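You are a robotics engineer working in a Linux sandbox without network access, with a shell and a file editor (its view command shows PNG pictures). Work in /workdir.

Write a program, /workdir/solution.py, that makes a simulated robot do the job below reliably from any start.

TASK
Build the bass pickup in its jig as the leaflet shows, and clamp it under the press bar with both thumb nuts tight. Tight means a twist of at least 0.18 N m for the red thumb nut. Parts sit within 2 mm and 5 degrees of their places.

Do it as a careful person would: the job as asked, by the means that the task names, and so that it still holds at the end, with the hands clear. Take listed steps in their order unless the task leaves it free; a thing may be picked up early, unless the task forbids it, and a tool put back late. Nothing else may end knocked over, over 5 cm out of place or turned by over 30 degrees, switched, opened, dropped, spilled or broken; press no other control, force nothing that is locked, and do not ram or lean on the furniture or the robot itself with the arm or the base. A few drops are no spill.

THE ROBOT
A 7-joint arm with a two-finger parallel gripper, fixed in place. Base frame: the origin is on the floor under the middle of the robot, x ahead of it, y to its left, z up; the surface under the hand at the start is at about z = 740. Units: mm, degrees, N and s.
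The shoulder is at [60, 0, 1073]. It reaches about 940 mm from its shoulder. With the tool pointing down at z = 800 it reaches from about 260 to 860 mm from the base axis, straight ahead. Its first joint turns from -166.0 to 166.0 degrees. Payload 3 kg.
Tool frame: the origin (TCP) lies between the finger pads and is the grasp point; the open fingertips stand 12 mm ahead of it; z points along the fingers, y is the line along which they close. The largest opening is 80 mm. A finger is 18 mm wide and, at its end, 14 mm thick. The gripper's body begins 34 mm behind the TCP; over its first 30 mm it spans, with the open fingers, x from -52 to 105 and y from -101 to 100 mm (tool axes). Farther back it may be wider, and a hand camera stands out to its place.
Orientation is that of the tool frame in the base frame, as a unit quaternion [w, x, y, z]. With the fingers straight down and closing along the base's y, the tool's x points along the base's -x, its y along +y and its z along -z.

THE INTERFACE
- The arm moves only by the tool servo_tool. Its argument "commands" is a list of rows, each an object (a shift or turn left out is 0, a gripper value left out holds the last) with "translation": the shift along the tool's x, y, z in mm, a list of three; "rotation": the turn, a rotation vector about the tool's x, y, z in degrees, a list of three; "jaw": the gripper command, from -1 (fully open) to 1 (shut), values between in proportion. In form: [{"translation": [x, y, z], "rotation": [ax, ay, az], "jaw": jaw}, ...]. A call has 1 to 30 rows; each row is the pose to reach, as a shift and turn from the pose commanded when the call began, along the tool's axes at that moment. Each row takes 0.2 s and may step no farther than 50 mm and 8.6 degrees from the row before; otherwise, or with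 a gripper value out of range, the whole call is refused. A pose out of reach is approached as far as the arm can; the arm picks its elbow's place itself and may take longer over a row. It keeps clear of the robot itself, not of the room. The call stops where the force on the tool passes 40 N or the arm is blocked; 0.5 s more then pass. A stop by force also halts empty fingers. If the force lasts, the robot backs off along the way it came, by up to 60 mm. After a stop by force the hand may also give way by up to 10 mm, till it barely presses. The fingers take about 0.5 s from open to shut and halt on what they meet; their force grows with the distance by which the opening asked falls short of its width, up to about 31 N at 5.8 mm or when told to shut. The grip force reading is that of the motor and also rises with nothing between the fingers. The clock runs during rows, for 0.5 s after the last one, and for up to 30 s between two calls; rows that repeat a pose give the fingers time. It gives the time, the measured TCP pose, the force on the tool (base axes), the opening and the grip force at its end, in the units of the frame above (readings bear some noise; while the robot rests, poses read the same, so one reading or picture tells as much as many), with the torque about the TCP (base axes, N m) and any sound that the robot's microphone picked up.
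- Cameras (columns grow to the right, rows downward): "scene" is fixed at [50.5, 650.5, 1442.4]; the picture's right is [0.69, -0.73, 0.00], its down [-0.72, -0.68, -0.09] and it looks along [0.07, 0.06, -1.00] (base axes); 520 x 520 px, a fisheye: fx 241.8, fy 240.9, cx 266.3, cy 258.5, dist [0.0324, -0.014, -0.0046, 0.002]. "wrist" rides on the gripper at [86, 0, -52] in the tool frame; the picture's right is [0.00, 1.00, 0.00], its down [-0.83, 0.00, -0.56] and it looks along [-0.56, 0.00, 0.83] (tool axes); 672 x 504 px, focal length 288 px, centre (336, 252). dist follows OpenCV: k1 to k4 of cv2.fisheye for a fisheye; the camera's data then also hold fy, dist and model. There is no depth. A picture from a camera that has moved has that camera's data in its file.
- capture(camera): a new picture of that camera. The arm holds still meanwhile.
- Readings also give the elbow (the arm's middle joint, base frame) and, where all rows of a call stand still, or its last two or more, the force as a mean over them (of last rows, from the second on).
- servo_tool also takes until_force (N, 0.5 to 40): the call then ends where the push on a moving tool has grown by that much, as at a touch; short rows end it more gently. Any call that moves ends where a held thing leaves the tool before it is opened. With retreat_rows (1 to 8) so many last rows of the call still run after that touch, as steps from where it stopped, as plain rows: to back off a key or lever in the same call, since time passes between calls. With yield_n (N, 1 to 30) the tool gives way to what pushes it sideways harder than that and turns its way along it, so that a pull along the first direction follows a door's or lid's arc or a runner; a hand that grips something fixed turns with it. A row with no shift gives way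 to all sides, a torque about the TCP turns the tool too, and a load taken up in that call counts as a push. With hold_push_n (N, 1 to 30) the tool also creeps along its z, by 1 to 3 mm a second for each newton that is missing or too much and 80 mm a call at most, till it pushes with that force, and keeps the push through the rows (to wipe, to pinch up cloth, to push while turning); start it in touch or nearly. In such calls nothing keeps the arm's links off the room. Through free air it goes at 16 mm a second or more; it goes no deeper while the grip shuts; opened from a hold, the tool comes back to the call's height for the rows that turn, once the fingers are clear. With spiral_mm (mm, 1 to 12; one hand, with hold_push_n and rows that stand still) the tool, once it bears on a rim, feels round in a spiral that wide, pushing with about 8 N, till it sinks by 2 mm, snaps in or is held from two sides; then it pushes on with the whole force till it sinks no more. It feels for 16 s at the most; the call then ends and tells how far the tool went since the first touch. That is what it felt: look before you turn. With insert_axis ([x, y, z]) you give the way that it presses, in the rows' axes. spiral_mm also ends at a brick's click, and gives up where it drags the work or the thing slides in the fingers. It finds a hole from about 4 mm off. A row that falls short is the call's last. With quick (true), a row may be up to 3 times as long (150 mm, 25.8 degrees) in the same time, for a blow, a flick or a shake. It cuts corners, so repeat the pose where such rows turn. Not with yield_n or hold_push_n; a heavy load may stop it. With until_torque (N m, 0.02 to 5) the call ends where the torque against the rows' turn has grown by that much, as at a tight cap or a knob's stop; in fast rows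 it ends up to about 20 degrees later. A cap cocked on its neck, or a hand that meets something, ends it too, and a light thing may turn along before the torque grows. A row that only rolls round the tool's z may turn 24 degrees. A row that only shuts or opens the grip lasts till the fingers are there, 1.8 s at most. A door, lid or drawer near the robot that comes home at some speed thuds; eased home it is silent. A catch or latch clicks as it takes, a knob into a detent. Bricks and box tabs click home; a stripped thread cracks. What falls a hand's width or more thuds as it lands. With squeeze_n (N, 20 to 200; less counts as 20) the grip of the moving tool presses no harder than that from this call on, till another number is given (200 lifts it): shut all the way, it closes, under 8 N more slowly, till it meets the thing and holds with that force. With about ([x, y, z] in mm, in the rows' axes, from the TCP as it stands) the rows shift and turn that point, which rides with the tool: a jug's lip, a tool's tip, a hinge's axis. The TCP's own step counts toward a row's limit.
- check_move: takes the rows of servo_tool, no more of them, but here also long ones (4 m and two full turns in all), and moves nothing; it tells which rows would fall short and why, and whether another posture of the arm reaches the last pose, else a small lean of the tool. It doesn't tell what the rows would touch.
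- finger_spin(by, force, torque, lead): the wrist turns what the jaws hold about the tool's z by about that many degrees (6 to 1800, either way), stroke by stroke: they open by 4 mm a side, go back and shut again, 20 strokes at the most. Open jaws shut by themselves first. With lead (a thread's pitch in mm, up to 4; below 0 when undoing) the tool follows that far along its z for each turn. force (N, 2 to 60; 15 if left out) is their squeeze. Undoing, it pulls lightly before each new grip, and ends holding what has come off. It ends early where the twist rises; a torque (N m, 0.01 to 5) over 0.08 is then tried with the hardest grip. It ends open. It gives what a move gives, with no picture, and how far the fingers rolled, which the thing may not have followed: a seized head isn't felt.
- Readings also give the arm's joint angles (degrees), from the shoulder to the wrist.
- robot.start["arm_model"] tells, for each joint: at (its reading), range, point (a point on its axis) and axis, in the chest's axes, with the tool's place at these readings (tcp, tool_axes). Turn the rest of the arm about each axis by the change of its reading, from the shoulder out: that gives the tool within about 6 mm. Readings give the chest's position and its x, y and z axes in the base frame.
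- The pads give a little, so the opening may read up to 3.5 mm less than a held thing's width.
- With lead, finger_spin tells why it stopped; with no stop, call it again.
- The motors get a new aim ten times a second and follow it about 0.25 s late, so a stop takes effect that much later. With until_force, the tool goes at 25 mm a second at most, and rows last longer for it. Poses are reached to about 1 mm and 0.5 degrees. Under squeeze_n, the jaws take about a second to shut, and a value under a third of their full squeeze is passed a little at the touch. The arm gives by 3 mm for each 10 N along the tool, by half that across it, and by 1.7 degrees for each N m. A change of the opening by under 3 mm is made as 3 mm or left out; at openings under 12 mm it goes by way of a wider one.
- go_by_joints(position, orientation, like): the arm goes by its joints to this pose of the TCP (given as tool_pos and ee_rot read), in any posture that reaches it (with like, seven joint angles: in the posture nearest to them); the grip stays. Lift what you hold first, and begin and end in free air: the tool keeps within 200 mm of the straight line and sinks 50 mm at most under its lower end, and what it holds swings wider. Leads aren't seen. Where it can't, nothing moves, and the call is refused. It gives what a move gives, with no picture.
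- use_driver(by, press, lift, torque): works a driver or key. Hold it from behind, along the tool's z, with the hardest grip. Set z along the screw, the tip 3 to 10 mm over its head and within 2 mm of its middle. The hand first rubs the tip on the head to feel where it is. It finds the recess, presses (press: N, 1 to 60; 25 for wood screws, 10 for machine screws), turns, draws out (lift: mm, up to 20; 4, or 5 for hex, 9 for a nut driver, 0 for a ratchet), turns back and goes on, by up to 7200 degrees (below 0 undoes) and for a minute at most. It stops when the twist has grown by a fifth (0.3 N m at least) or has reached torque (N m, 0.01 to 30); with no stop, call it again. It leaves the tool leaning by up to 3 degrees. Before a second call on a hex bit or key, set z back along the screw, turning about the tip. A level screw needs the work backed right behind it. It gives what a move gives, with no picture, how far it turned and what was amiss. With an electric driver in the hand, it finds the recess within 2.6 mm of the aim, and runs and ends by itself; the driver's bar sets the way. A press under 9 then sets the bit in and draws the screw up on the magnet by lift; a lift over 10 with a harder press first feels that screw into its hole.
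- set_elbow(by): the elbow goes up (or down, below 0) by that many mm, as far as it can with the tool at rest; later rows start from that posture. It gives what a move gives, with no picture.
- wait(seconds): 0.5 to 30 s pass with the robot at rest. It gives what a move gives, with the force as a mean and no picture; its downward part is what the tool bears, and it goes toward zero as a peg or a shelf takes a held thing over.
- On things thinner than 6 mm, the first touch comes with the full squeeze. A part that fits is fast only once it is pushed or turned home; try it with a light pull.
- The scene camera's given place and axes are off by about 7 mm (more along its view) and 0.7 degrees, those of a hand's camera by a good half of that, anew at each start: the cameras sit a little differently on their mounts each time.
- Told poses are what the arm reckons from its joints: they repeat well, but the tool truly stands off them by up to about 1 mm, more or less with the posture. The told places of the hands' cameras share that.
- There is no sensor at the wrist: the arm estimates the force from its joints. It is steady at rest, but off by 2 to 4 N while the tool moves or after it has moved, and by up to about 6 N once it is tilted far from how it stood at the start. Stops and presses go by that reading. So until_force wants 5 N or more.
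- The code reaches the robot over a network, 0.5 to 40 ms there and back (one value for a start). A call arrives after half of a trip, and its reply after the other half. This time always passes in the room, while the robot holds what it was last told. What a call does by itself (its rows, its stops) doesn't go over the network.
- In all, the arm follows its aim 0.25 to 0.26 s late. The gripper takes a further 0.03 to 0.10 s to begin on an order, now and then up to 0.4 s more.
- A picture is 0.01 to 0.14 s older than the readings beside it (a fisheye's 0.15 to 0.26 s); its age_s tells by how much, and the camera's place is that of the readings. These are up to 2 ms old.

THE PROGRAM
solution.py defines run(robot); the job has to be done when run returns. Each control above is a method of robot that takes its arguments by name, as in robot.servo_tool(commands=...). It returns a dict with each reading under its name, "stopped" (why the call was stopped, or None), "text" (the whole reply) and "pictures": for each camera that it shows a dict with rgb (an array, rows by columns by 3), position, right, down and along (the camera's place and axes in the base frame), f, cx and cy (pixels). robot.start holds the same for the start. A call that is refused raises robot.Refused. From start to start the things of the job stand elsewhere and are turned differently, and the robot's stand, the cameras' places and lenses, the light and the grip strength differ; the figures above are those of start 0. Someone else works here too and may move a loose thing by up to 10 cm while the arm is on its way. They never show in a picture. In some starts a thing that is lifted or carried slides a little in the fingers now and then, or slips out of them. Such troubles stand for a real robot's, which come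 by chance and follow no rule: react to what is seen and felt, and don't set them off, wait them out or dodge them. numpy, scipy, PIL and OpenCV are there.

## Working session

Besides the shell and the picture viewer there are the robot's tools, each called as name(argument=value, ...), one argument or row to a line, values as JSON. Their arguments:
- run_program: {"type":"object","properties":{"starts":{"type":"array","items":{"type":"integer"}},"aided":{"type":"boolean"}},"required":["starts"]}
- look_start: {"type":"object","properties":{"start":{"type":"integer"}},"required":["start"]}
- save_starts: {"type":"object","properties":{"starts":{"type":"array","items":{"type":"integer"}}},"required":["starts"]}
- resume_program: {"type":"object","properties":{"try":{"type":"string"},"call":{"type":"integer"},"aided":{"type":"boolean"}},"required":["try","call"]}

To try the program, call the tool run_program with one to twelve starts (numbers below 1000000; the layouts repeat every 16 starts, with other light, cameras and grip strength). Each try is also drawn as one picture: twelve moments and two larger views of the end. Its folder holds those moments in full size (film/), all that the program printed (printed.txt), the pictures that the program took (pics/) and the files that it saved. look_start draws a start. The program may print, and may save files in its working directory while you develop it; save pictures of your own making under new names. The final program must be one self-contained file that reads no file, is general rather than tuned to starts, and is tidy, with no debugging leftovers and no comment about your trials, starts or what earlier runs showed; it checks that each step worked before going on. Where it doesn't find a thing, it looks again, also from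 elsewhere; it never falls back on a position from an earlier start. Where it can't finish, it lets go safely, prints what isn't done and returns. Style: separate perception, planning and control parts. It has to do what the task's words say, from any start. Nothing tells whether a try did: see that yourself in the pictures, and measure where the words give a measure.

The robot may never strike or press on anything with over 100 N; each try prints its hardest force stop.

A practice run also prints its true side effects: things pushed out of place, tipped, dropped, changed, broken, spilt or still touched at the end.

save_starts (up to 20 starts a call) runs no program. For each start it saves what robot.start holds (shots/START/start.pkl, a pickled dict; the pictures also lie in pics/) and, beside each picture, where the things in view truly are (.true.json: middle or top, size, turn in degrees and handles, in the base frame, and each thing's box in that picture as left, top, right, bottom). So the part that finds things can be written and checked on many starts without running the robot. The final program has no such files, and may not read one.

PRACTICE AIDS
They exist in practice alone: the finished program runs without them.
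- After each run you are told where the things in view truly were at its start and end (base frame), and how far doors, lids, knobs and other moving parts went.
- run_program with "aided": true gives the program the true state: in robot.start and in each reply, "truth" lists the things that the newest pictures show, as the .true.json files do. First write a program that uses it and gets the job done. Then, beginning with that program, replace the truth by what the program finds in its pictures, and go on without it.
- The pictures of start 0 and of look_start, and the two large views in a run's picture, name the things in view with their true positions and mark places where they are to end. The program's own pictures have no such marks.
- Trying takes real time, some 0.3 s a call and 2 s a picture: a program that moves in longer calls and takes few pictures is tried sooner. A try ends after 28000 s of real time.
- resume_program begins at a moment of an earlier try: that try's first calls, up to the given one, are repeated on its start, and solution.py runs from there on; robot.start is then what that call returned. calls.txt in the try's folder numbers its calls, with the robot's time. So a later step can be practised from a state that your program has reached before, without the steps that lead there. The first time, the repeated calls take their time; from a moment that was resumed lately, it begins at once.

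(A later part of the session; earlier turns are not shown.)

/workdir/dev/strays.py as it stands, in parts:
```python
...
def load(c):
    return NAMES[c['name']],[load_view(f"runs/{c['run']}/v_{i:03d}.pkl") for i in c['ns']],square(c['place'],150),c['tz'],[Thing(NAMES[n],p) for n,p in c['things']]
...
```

View /tmp/a.png

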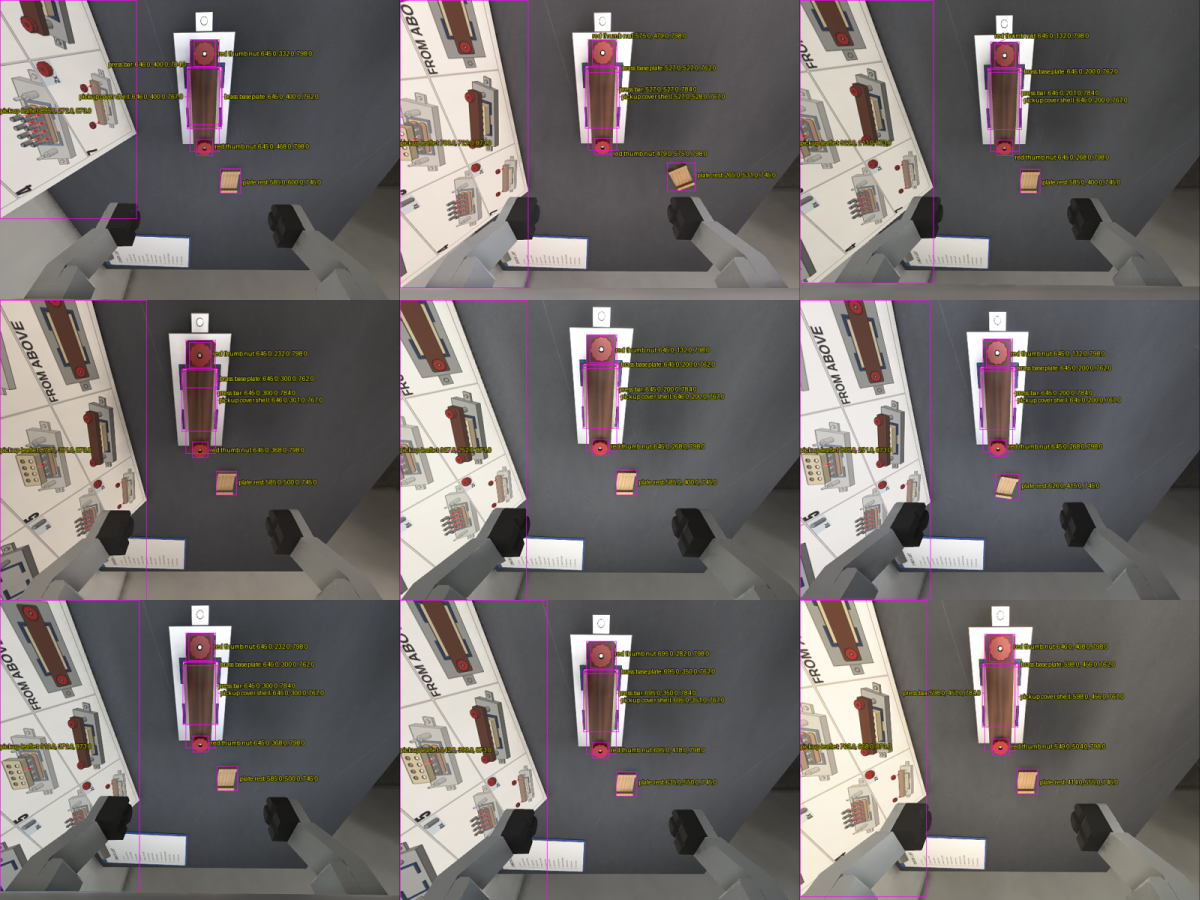

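run_program(
  starts=[215,216,217,218,219,220,221,222,223,224],
  aided=false,
)

```text
start 215: the program ran to its end; ended at 1020 s after 520 calls; force stops 0; side effects: none; picture: runs/058_start215/film.png
truly, at the start (base frame, mm): brass baseplate middle [71.0, 747.0, 746.0], turned 139.0 degrees; wound coil middle [547.0, 649.0, 747.0], turned 94.0 degrees; wound coil middle [351.0, 507.0, 747.0], turned 88.0 degrees; rod magnet middle [629.0, 592.0, 749.0], turned -20.0 degrees; rod magnet middle [492.0, 389.0, 749.0], turned 176.0 degrees; rod magnet middle [651.0, 328.0, 749.0], turned -164.0 degrees; rod magnet middle [619.0, 632.0, 749.0], turned 24.0 degrees; rod magnet middle [429.0, 429.0, 749.0], turned -168.0 degrees; rod magnet middle [467.0, 404.0, 749.0], turned 64.0 degrees; rod magnet middle [650.0, 271.0, 749.0], turned 158.0 degrees; pickup cover shell middle [199.0, 657.0, 748.0], turned 122.0 degrees; press bar middle [718.0, 490.0, 746.0], turned -50.0 degrees; red thumb nut middle [541.0, 296.0, 747.0], turned -13.0 degrees; red thumb nut middle [748.0, 333.0, 747.0], turned 89.0 degrees; magnet holder middle [590.0, 414.0, 748.0], turned -45.0 degrees
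truly, at the end (base frame, mm): brass baseplate middle [456.0, 597.0, 762.0], turned 135.0 degrees; pickup cover shell middle [457.0, 598.0, 767.0], turned 135.0 degrees; press bar middle [456.0, 597.0, 784.0], turned -45.0 degrees; red thumb nut middle [408.0, 646.0, 798.0], turned -13.0 degrees; red thumb nut middle [504.0, 549.0, 798.0], turned 110.0 degrees; pickup leaflet middle [642.0, 796.0, 873.0], turned -47.0 degrees; plate rest middle [272.0, 696.0, 745.0], turned -45.0 degrees; magnet holder middle [590.0, 414.0, 748.0], turned -45.0 degrees
Trying again: the press bar no longer lies as it did.
A thumb nut is tight at about 0.36 N m.
A thumb nut is tight at about 0.43 N m.
The pickup is built and clamped.

start 216: the program ran to its end; ended at 900 s after 440 calls; force stops 0; side effects: none; picture: runs/058_start216/film.png
truly, at the start (base frame, mm): brass baseplate middle [492.0, 286.0, 746.0], turned 14.0 degrees; wound coil middle [744.0, 399.0, 747.0], turned 98.0 degrees; wound coil middle [512.0, 464.0, 747.0], turned 152.0 degrees; rod magnet middle [526.0, 135.0, 749.0], turned 28.0 degrees; rod magnet middle [723.0, 251.0, 749.0], turned 98.0 degrees; rod magnet middle [517.0, -49.0, 749.0], turned 178.0 degrees; rod magnet middle [678.0, -34.0, 749.0], turned 158.0 degrees; rod magnet middle [603.0, -16.0, 749.0], turned -65.0 degrees; rod magnet middle [498.0, 370.0, 749.0], turned -165.0 degrees; rod magnet middle [511.0, 19.0, 749.0], turned 110.0 degrees; rod magnet middle [725.0, 189.0, 749.0], turned 41.0 degrees; pickup cover shell middle [466.0, 564.0, 748.0], turned 31.0 degrees; press bar middle [790.0, -79.0, 746.0], turned 87.0 degrees; red thumb nut middle [584.0, 235.0, 747.0], turned 124.0 degrees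; red thumb nut middle [475.0, 113.0, 747.0], turned -9.0 degrees; magnet holder middle [610.0, 125.0, 748.0], turned -90.0 degrees
truly, at the end (base frame, mm): brass baseplate middle [645.0, 350.0, 762.0], turned 90.0 degrees; pickup cover shell middle [645.0, 350.0, 767.0], turned -90.0 degrees; press bar middle [645.0, 350.0, 784.0], turned 90.0 degrees; red thumb nut middle [645.0, 418.0, 798.0], turned 137.0 degrees; red thumb nut middle [645.0, 282.0, 798.0], turned -29.0 degrees; pickup leaflet middle [898.0, 418.0, 873.0], turned -85.0 degrees; plate rest middle [585.0, 550.0, 745.0], turned -90.0 degrees; magnet holder middle [610.0, 125.0, 748.0], turned -90.0 degrees
A thumb nut is tight at about 0.28 N m.
A thumb nut is tight at about 0.26 N m.
The pickup is built and clamped.

start 217: the program ran to its end; ended at 982 s after 464 calls; force stops 0; side effects: none; picture: runs/058_start217/film.png
truly, at the start (base frame, mm): brass baseplate middle [599.0, 457.0, 753.0], turned -125.0 degrees; wound coil middle [751.0, 540.0, 747.0], turned 88.0 degrees; wound coil middle [452.0, 469.0, 747.0], turned -24.0 degrees; rod magnet middle [579.0, -40.0, 749.0], turned -50.0 degrees; rod magnet middle [469.0, 61.0, 749.0], turned 159.0 degrees; rod magnet middle [718.0, 209.0, 749.0], turned 142.0 degrees; rod magnet middle [514.0, 10.0, 749.0], turned 155.0 degrees; rod magnet middle [510.0, 168.0, 749.0], turned -160.0 degrees; rod magnet middle [743.0, 359.0, 749.0], turned 81.0 degrees; rod magnet middle [735.0, 63.0, 749.0], turned 131.0 degrees; rod magnet middle [550.0, 292.0, 749.0], turned -175.0 degrees; pickup cover shell middle [639.0, 633.0, 748.0], turned -49.0 degrees; press bar middle [789.0, -5.0, 746.0], turned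 167.0 degrees; red thumb nut middle [518.0, 236.0, 747.0], turned -84.0 degrees; red thumb nut middle [709.0, -91.0, 747.0], turned -141.0 degrees; magnet holder middle [610.0, 75.0, 748.0], turned -90.0 degrees
truly, at the end (base frame, mm): brass baseplate middle [645.0, 300.0, 762.0], turned 90.0 degrees; pickup cover shell middle [646.0, 301.0, 767.0], turned -90.0 degrees; press bar middle [645.0, 300.0, 784.0], turned -90.0 degrees; red thumb nut middle [645.0, 368.0, 798.0], turned -168.0 degrees; red thumb nut middle [645.0, 232.0, 798.0], turned -134.0 degrees; pickup leaflet middle [902.0, 362.0, 873.0], turned -95.0 degrees; magnet holder middle [610.0, 75.0, 748.0], turned -90.0 degrees; plate rest middle [584.0, 517.0, 745.0], turned -88.0 degrees
Trying again: a move fell short (stopped in row 4: the held thing left the tool; the commanded pose is now the measured one).
A thumb nut is tight at about 0.35 N m.
A thumb nut is tight at about 0.56 N m.
The pickup is built and clamped.

start 218: the program ran to its end; ended at 1015 s after 473 calls; force stops 0; side effects: none; picture: runs/058_start218/film.png
truly, at the start (base frame, mm): brass baseplate middle [714.0, 426.0, 746.0], turned -30.0 degrees; wound coil middle [697.0, 304.0, 747.0], turned -173.0 degrees; wound coil middle [732.0, 234.0, 747.0], turned -38.0 degrees; rod magnet middle [741.0, -103.0, 749.0], turned 27.0 degrees; rod magnet middle [633.0, -243.0, 749.0], turned 23.0 degrees; rod magnet middle [559.0, 138.0, 749.0], turned -42.0 degrees; rod magnet middle [674.0, -44.0, 749.0], turned 55.0 degrees; rod magnet middle [830.0, -164.0, 749.0], turned 77.0 degrees; rod magnet middle [472.0, 178.0, 749.0], turned -48.0 degrees; rod magnet middle [544.0, 24.0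, 749.0], turned 139.0 degrees; pickup cover shell middle [569.0, 434.0, 748.0], turned -143.0 degrees; press bar middle [810.0, -241.0, 746.0], turned -9.0 degrees; red thumb nut middle [446.0, -282.0, 747.0], turned 177.0 degrees; red thumb nut middle [750.0, 10.0, 747.0], turned -13.0 degrees; magnet holder middle [610.0, -125.0, 748.0], turned -90.0 degrees; pickup leaflet middle [887.0, 84.0, 873.0], turned -91.0 degrees
truly, at the end (base frame, mm): brass baseplate middle [645.0, 100.0, 762.0], turned -90.0 degrees; pickup cover shell middle [645.0, 100.0, 767.0], turned -90.0 degrees; press bar middle [645.0, 100.0, 784.0], turned 90.0 degrees; red thumb nut middle [645.0, 32.0, 798.0], turned -155.0 degrees; red thumb nut middle [645.0, 168.0, 798.0], turned 40.0 degrees; pickup leaflet middle [887.0, 84.0, 873.0], turned -91.0 degrees; plate rest middle [585.0, 300.0, 745.0], turned -90.0 degrees; magnet holder middle [610.0, -125.0, 748.0], turned -90.0 degrees
Trying again: a move fell short (stopped in row 13: the held thing left the tool; the commanded pose is now the measured one).
A thumb nut is tight at about 0.45 N m.
A thumb nut is tight at about 0.30 N m.
The pickup is built and clamped.

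start 219: the program ran to its end; ended at 1004 s after 518 calls; force stops 0; side effects: none; picture: runs/058_start219/film.png
truly, at the start (base frame, mm): brass baseplate middle [763.0, 479.0, 746.0], turned -60.0 degrees; wound coil middle [733.0, 246.0, 747.0], turned -36.0 degrees; wound coil middle [615.0, 504.0, 747.0], turned 87.0 degrees; rod magnet middle [814.0, -208.0, 749.0], turned 163.0 degrees; rod magnet middle [680.0, -186.0, 749.0], turned -65.0 degrees; rod magnet middle [541.0, -16.0, 749.0], turned 38.0 degrees; rod magnet middle [615.0, -125.0, 749.0], turned 64.0 degrees; rod magnet middle [747.0, 0.0, 749.0], turned -67.0 degrees; rod magnet middle [697.0, 109.0, 749.0], turned 111.0 degrees; rod magnet middle [466.0, -102.0, 749.0], turned 98.0 degrees; rod magnet middle [733.0, 124.0, 749.0], turned 37.0 degrees; pickup cover shell middle [525.0, 229.0, 748.0], turned 124.0 degrees; press bar middle [701.0, 5.0, 746.0], turned -92.0 degrees; red thumb nut middle [442.0, 174.0, 747.0], turned 8.0 degrees; red thumb nut middle [426.0, -24.0, 747.0], turned 143.0 degrees; magnet holder middle [610.0, -25.0, 748.0], turned -90.0 degrees
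truly, at the end (base frame, mm): brass baseplate middle [645.0, 200.0, 762.0], turned -90.0 degrees; pickup cover shell middle [646.0, 200.0, 767.0], turned 90.0 degrees; press bar middle [646.0, 200.0, 784.0], turned -90.0 degrees; red thumb nut middle [645.0, 268.0, 798.0], turned -13.0 degrees; red thumb nut middle [645.0, 132.0, 798.0], turned 145.0 degrees; pickup leaflet middle [895.0, 140.0, 873.0], turned -89.0 degrees; plate rest middle [585.0, 400.0, 745.0], turned -90.0 degrees; magnet holder middle [610.0, -25.0, 748.0], turned -90.0 degrees
A thumb nut is tight at about 0.39 N m.
A thumb nut is tight at about 0.30 N m.
The pickup is built and clamped.

start 220: the program ran to its end; ended at 1133 s after 628 calls; force stops 0; side effects: none; picture: runs/058_start220/film.png
truly, at the start (base frame, mm): brass baseplate middle [570.0, 385.0, 754.0], turned -180.0 degrees; wound coil middle [550.0, 217.0, 747.0], turned -75.0 degrees; wound coil middle [747.0, 521.0, 747.0], turned 47.0 degrees; rod magnet middle [723.0, 248.0, 749.0], turned -52.0 degrees; rod magnet middle [563.0, 285.0, 749.0], turned -78.0 degrees; rod magnet middle [689.0, 78.0, 749.0], turned -162.0 degrees; rod magnet middle [698.0, -172.0, 749.0], turned -172.0 degrees; rod magnet middle [733.0, 294.0, 749.0], turned 33.0 degrees; rod magnet middle [673.0, -116.0, 749.0], turned -20.0 degrees; rod magnet middle [765.0, 273.0, 749.0], turned 32.0 degrees; rod magnet middle [420.0, -43.0, 749.0], turned -28.0 degrees; pickup cover shell middle [502.0, 592.0, 748.0], turned 41.0 degrees; press bar middle [747.0, 91.0, 746.0], turned -93.0 degrees; red thumb nut middle [530.0, 136.0, 747.0], turned -40.0 degrees; red thumb nut middle [455.0, 142.0, 747.0], turned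 117.0 degrees; magnet holder middle [610.0, -25.0, 748.0], turned -90.0 degrees
truly, at the end (base frame, mm): brass baseplate middle [645.0, 200.0, 762.0], turned -90.0 degrees; pickup cover shell middle [645.0, 200.0, 767.0], turned 90.0 degrees; press bar middle [645.0, 200.0, 784.0], turned -90.0 degrees; red thumb nut middle [645.0, 268.0, 798.0], turned -22.0 degrees; red thumb nut middle [645.0, 132.0, 798.0], turned 100.0 degrees; pickup leaflet middle [887.0, 243.0, 873.0], turned -90.0 degrees; magnet holder middle [610.0, -25.0, 748.0], turned -90.0 degrees; plate rest middle [597.0, 431.0, 745.0], turned -96.0 degrees
A thumb nut is tight at about 0.33 N m.
A thumb nut is tight at about 0.33 N m.
The pickup is built and clamped.

start 221: the program ran to its end; ended at 1306 s after 632 calls; force stops 0; side effects: none; picture: runs/058_start221/film.png
truly, at the start (base frame, mm): brass baseplate middle [411.0, 568.0, 746.0], turned 79.0 degrees; wound coil middle [718.0, 407.0, 747.0], turned -89.0 degrees; wound coil middle [514.0, 429.0, 747.0], turned 172.0 degrees; rod magnet middle [443.0, 147.0, 749.0], turned -145.0 degrees; rod magnet middle [539.0, 296.0, 749.0], turned -176.0 degrees; rod magnet middle [445.0, 212.0, 749.0], turned -53.0 degrees; rod magnet middle [752.0, 59.0, 749.0], turned 171.0 degrees; rod magnet middle [499.0, 114.0, 749.0], turned -109.0 degrees; rod magnet middle [754.0, 176.0, 749.0], turned 121.0 degrees; rod magnet middle [515.0, 164.0, 749.0], turned 169.0 degrees; rod magnet middle [643.0, -42.0, 749.0], turned 3.0 degrees; pickup cover shell middle [678.0, 556.0, 748.0], turned -157.0 degrees; press bar middle [700.0, 178.0, 746.0], turned -83.0 degrees; red thumb nut middle [708.0, 312.0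, 747.0], turned -179.0 degrees; red thumb nut middle [676.0, 35.0, 747.0], turned -58.0 degrees; magnet holder middle [610.0, 175.0, 748.0], turned -90.0 degrees
truly, at the end (base frame, mm): brass baseplate middle [645.0, 400.0, 762.0], turned 90.0 degrees; pickup cover shell middle [646.0, 400.0, 767.0], turned 90.0 degrees; press bar middle [645.0, 400.0, 784.0], turned -90.0 degrees; red thumb nut middle [645.0, 468.0, 798.0], turned 95.0 degrees; red thumb nut middle [645.0, 332.0, 798.0], turned -72.0 degrees; plate rest middle [585.0, 600.0, 745.0], turned -90.0 degrees; pickup leaflet middle [895.0, 272.0, 873.0], turned -84.0 degrees; magnet holder middle [610.0, 175.0, 748.0], turned -90.0 degrees
Trying again: a move fell short (stopped in row 17: the held thing left the tool; the commanded pose is now the measured one).
Trying again: a move fell short (stopped in row 5: the held thing left the tool; the commanded pose is now the measured one).
Trying again: a move fell short (stopped in row 14: the held thing left the tool; the commanded pose is now the measured one).
A thumb nut is tight at about 0.51 N m.
A thumb nut is tight at about 0.37 N m.
The pickup is built and clamped.

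start 222: the program ran to its end; ended at 1045 s after 543 calls; force stops 0; side effects: none; picture: runs/058_start222/film.png
truly, at the start (base frame, mm): brass baseplate middle [266.0, 463.0, 752.0], turned -117.0 degrees; wound coil middle [393.0, 680.0, 747.0], turned -38.0 degrees; wound coil middle [410.0, 447.0, 747.0], turned 27.0 degrees; rod magnet middle [499.0, 647.0, 749.0], turned 105.0 degrees; rod magnet middle [421.0, 531.0, 749.0], turned 173.0 degrees; rod magnet middle [724.0, 373.0, 749.0], turned -51.0 degrees; rod magnet middle [729.0, 266.0, 749.0], turned -24.0 degrees; rod magnet middle [759.0, 422.0, 749.0], turned 173.0 degrees; rod magnet middle [561.0, 622.0, 749.0], turned -168.0 degrees; rod magnet middle [797.0, 313.0, 749.0], turned 131.0 degrees; rod magnet middle [444.0, 415.0, 749.0], turned 78.0 degrees; pickup cover shell middle [277.0, 771.0, 748.0], turned 114.0 degrees; press bar middle [577.0, 271.0, 746.0], turned -27.0 degrees; red thumb nut middle [520.0, 399.0, 747.0], turned -38.0 degrees; red thumb nut middle [856.0, 389.0, 747.0], turned -5.0 degrees; plate rest middle [264.0, 530.0, 745.0], turned -13.0 degrees
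truly, at the end (base frame, mm): brass baseplate middle [527.0, 526.0, 762.0], turned -45.0 degrees; pickup cover shell middle [526.0, 527.0, 767.0], turned 135.0 degrees; press bar middle [527.0, 527.0, 784.0], turned -45.0 degrees; red thumb nut middle [479.0, 575.0, 798.0], turned -30.0 degrees; red thumb nut middle [575.0, 479.0, 798.0], turned 128.0 degrees; pickup leaflet middle [700.0, 722.0, 873.0], turned -50.0 degrees; magnet holder middle [661.0, 343.0, 748.0], turned -45.0 degrees; plate rest middle [264.0, 530.0, 745.0], turned -13.0 degrees
Trying again: the coil no longer lies as it did.
A thumb nut is tight at about 0.36 N m.
A thumb nut is tight at about 0.28 N m.
The pickup is built and clamped.

start 223: the program ran to its end; ended at 1515 s after 907 calls; force stops 0; side effects: none; picture: runs/058_start223/film.png
truly, at the start (base frame, mm): brass baseplate middle [500.0, 81.0, 746.0], turned -37.0 degrees; wound coil middle [491.0, 240.0, 747.0], turned 93.0 degrees; wound coil middle [678.0, 426.0, 747.0], turned -67.0 degrees; rod magnet middle [715.0, 276.0, 749.0], turned -130.0 degrees; rod magnet middle [722.0, -194.0, 749.0], turned -17.0 degrees; rod magnet middle [637.0, -144.0, 749.0], turned -160.0 degrees; rod magnet middle [552.0, -230.0, 749.0], turned 125.0 degrees; rod magnet middle [589.0, 309.0, 749.0], turned -134.0 degrees; rod magnet middle [733.0, -114.0, 749.0], turned 21.0 degrees; rod magnet middle [797.0, 255.0, 749.0], turned -14.0 degrees; rod magnet middle [708.0, 32.0, 749.0], turned -129.0 degrees; pickup cover shell middle [470.0, 484.0, 748.0], turned -147.0 degrees; press bar middle [832.0, -116.0, 746.0], turned -93.0 degrees; red thumb nut middle [708.0, 87.0, 747.0], turned 46.0 degrees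; red thumb nut middle [756.0, -74.0, 747.0], turned 41.0 degrees; magnet holder middle [610.0, -25.0, 748.0], turned -90.0 degrees
truly, at the end (base frame, mm): brass baseplate middle [645.0, 200.0, 762.0], turned -90.0 degrees; pickup cover shell middle [646.0, 200.0, 767.0], turned -90.0 degrees; press bar middle [646.0, 200.0, 784.0], turned -90.0 degrees; red thumb nut middle [645.0, 268.0, 798.0], turned -11.0 degrees; red thumb nut middle [645.0, 132.0, 798.0], turned 44.0 degrees; pickup leaflet middle [922.0, 212.0, 873.0], turned -88.0 degrees; plate rest middle [585.0, 400.0, 745.0], turned -90.0 degrees; magnet holder middle [610.0, -25.0, 748.0], turned -90.0 degrees
Trying again: a move fell short (stopped in row 21: the held thing left the tool; the commanded pose is now the measured one).
A thumb nut is tight at about 0.40 N m.
A thumb nut is tight at about 0.23 N m.
The pickup is built and clamped.

start 224: the program ran to its end; ended at 1015 s after 500 calls; force stops 0; side effects: none; picture: runs/058_start224/film.png
truly, at the start (base frame, mm): brass baseplate middle [623.0, 626.0, 746.0], turned 129.0 degrees; wound coil middle [548.0, 232.0, 747.0], turned 30.0 degrees; wound coil middle [669.0, 477.0, 747.0], turned -31.0 degrees; rod magnet middle [777.0, 56.0, 749.0], turned 62.0 degrees; rod magnet middle [468.0, 49.0, 749.0], turned 139.0 degrees; rod magnet middle [545.0, 158.0, 749.0], turned -25.0 degrees; rod magnet middle [894.0, 78.0, 749.0], turned 47.0 degrees; rod magnet middle [479.0, 166.0, 749.0], turned 120.0 degrees; rod magnet middle [464.0, 20.0, 749.0], turned 17.0 degrees; rod magnet middle [607.0, -25.0, 749.0], turned -66.0 degrees; rod magnet middle [706.0, 382.0, 749.0], turned 14.0 degrees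; pickup cover shell middle [534.0, 375.0, 748.0], turned -92.0 degrees; press bar middle [700.0, 100.0, 746.0], turned -93.0 degrees; red thumb nut middle [654.0, -45.0, 747.0], turned -86.0 degrees; red thumb nut middle [462.0, -58.0, 747.0], turned -138.0 degrees; magnet holder middle [610.0, 75.0, 748.0], turned -90.0 degrees
truly, at the end (base frame, mm): brass baseplate middle [645.0, 300.0, 762.0], turned 90.0 degrees; pickup cover shell middle [645.0, 301.0, 767.0], turned -89.0 degrees; press bar middle [645.0, 300.0, 784.0], turned -90.0 degrees; red thumb nut middle [645.0, 368.0, 798.0], turned -85.0 degrees; red thumb nut middle [645.0, 232.0, 798.0], turned -131.0 degrees; pickup leaflet middle [878.0, 351.0, 873.0], turned -90.0 degrees; plate rest middle [585.0, 500.0, 745.0], turned -90.0 degrees; magnet holder middle [610.0, 75.0, 748.0], turned -90.0 degrees
A thumb nut is tight at about 0.32 N m.
A thumb nut is tight at about 0.36 N m.
The pickup is built and clamped.
```

```bash
cd /workdir && cmp solution.py dev/final_f.py && echo same; ls runs | tail -14; python3 - <<'E'
from PIL import Image
import numpy as np, glob
fs=sorted(glob.glob('runs/058_start*/film.png'))
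print(fs)
ims=[np.array(Image.open(f).convert('RGB'))[600:,693:1227] for f in fs]
print([i.shape for i in ims])
rows=[np.hstack(ims[i:i+4]+[np.zeros_like(ims[0])]*(4-len(ims[i:i+4]))) for i in range(0,len(ims),4)]
Image.fromarray(np.vstack(rows)).save('/tmp/a.png')
E
```

```text
same
057_start14
057_start3
057_start6
057_start9
058_start215
058_start216
058_start217
058_start218
058_start219
058_start220
058_start221
058_start222
058_start223
058_start224
['runs/058_start215/film.png', 'runs/058_start216/film.png', 'runs/058_start217/film.png', 'runs/058_start218/film.png', 'runs/058_start219/film.png', 'runs/058_start220/film.png', 'runs/058_start221/film.png', 'runs/058_start222/film.png', 'runs/058_start223/film.png', 'runs/058_start224/film.png']
[(400, 534, 3), (400, 534, 3), (400, 534, 3), (400, 534, 3), (400, 534, 3), (400, 534, 3), (400, 534, 3), (400, 534, 3), (400, 534, 3), (400, 534, 3)]
```

View /tmp/a.png

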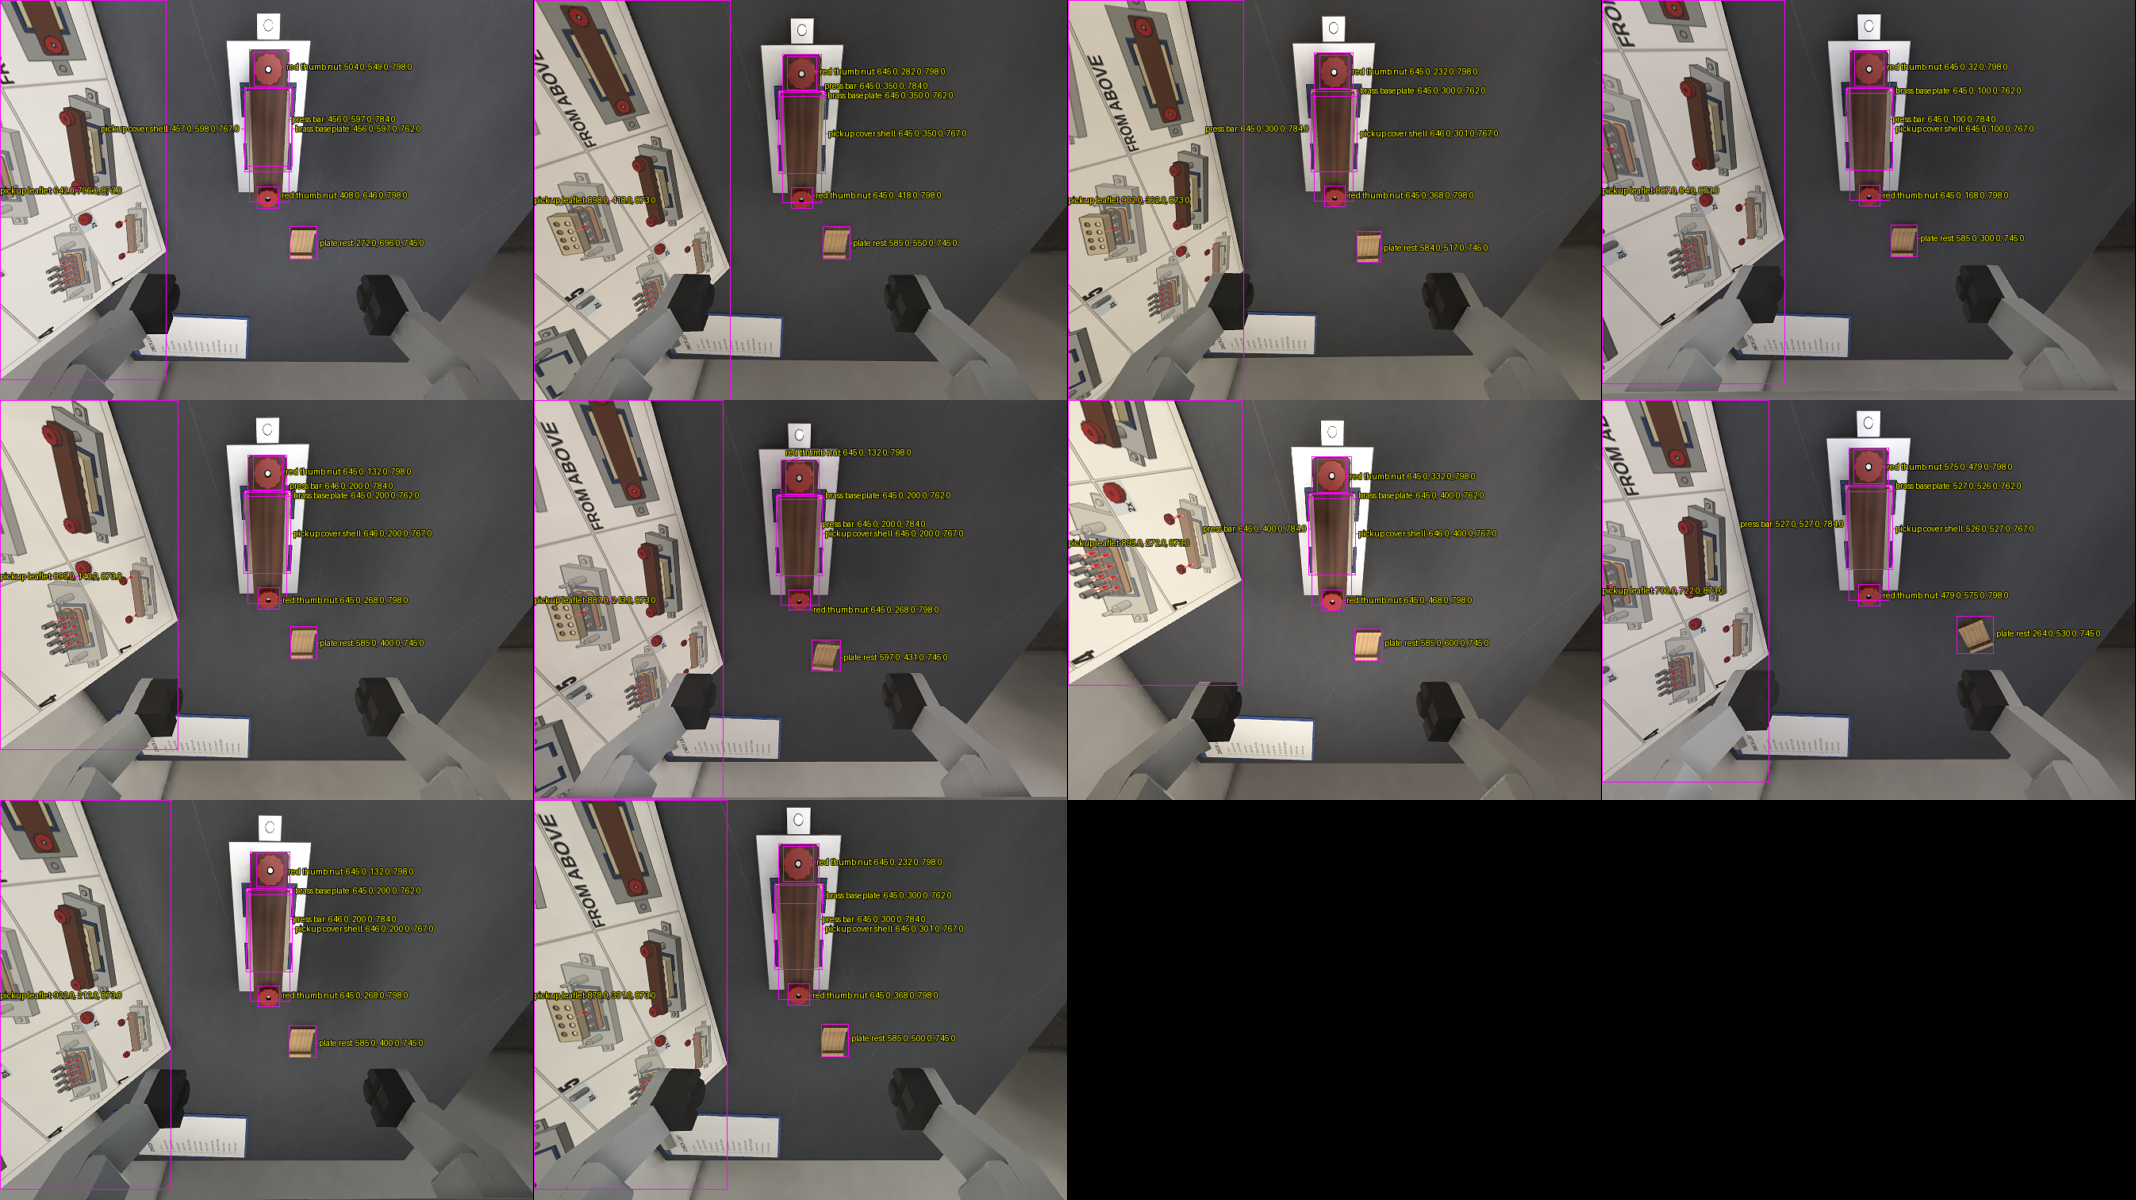

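```bash
cd /workdir && for s in 220 222; do echo "=== $s"; ls runs/058_start$s; cat runs/058_start$s/printed.txt | head -40; done; grep -ril "plate rest" runs/058_start220 runs/058_start222 | head
```

```text
=== 220
calls.txt
film
film.png
pics
printed.txt
solution.py
A thumb nut is tight at about 0.33 N m.
A thumb nut is tight at about 0.33 N m.
The pickup is built and clamped.
=== 222
calls.txt
film
film.png
pics
printed.txt
solution.py
Trying again: the coil no longer lies as it did.
A thumb nut is tight at about 0.36 N m.
A thumb nut is tight at about 0.28 N m.
The pickup is built and clamped.
runs/058_start220/solution.py
runs/058_start222/solution.py
```

```bash
cd /workdir && python3 - <<'E'
from PIL import Image
import numpy as np
ims=[np.array(Image.open(f'runs/058_start{s}/film.png').convert('RGB')) for s in (220,222)]
Image.fromarray(np.hstack(ims)).save('/tmp/b.png')
print(ims[0].shape)
E
```

```text
(1000, 1280, 3)
```

View /tmp/b.png

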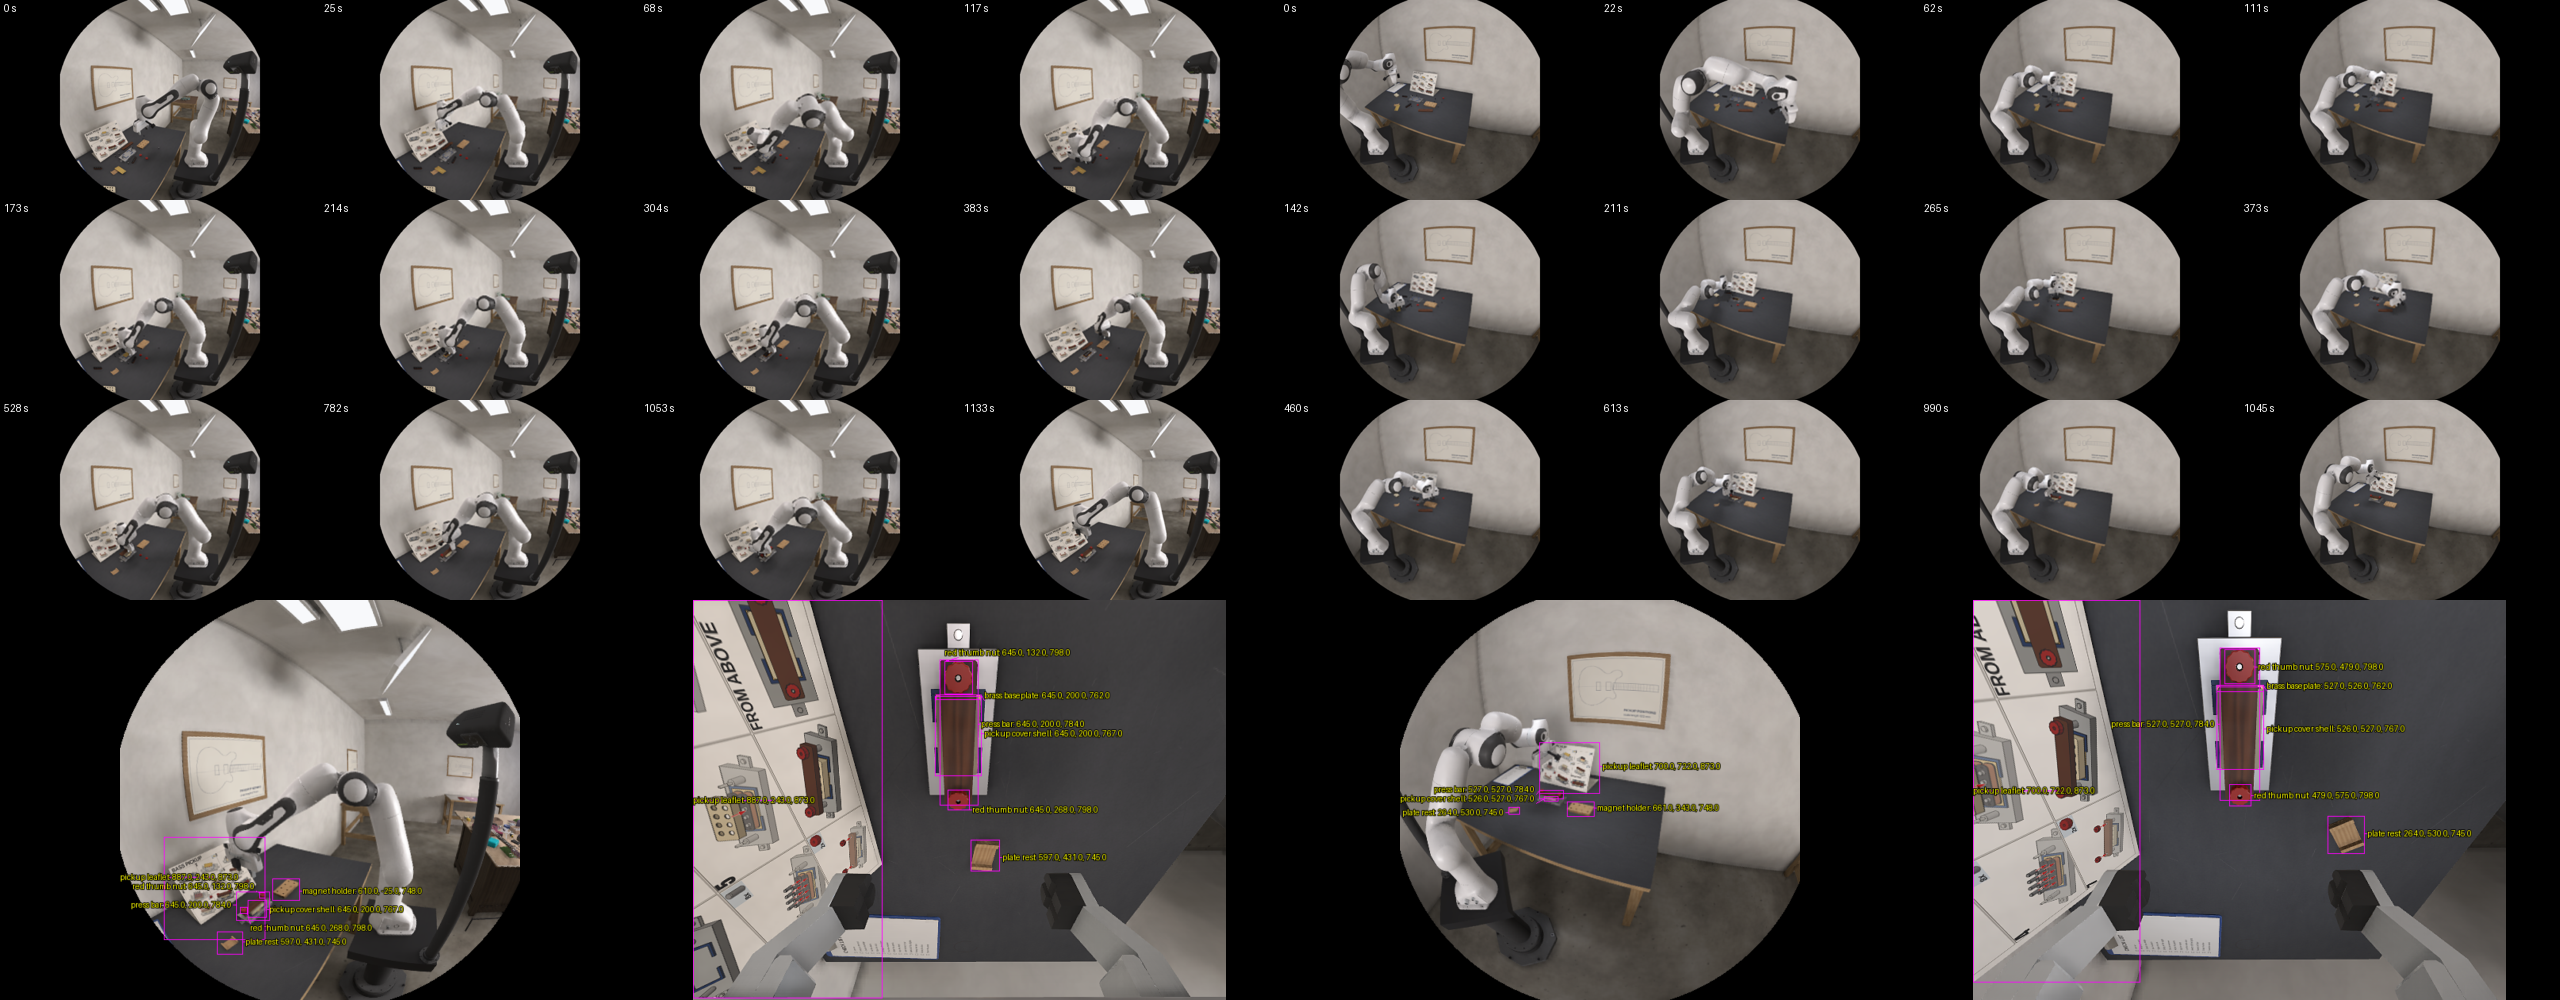

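save_starts(
  starts=[220,222],
)

```text
shots/220: start.pkl, pics/000_scene.true.json, pics/000_wrist.true.json
shots/222: start.pkl, pics/000_scene.true.json, pics/000_wrist.true.json
```

```bash
cd /workdir && python3 - <<'E'
import json
for s in (220,222):
    for c in ('scene','wrist'):
        d=json.load(open(f'shots/{s}/pics/000_{c}.true.json'))
        it=d if isinstance(d,list) else d.get('things',d)
        for t in it:
            if 'rest' in json.dumps(t): print(s,c,t)
E
```

```text
222 scene {'name': 'plate rest', 'centre': [264.0, 530.0, 745.0], 'size': [68.0, 40.0, 11.0], 'yaw': -13.0, 'tilt': 0, 'foot_top_z': [740.0, 751.0], 'box': [141, 269, 155, 278]}
222 wrist {'name': 'plate rest', 'centre': [264.0, 530.0, 745.0], 'size': [68.0, 40.0, 11.0], 'yaw': -13.0, 'tilt': 0, 'foot_top_z': [740.0, 751.0], 'box': [446, 20, 506, 98]}
```

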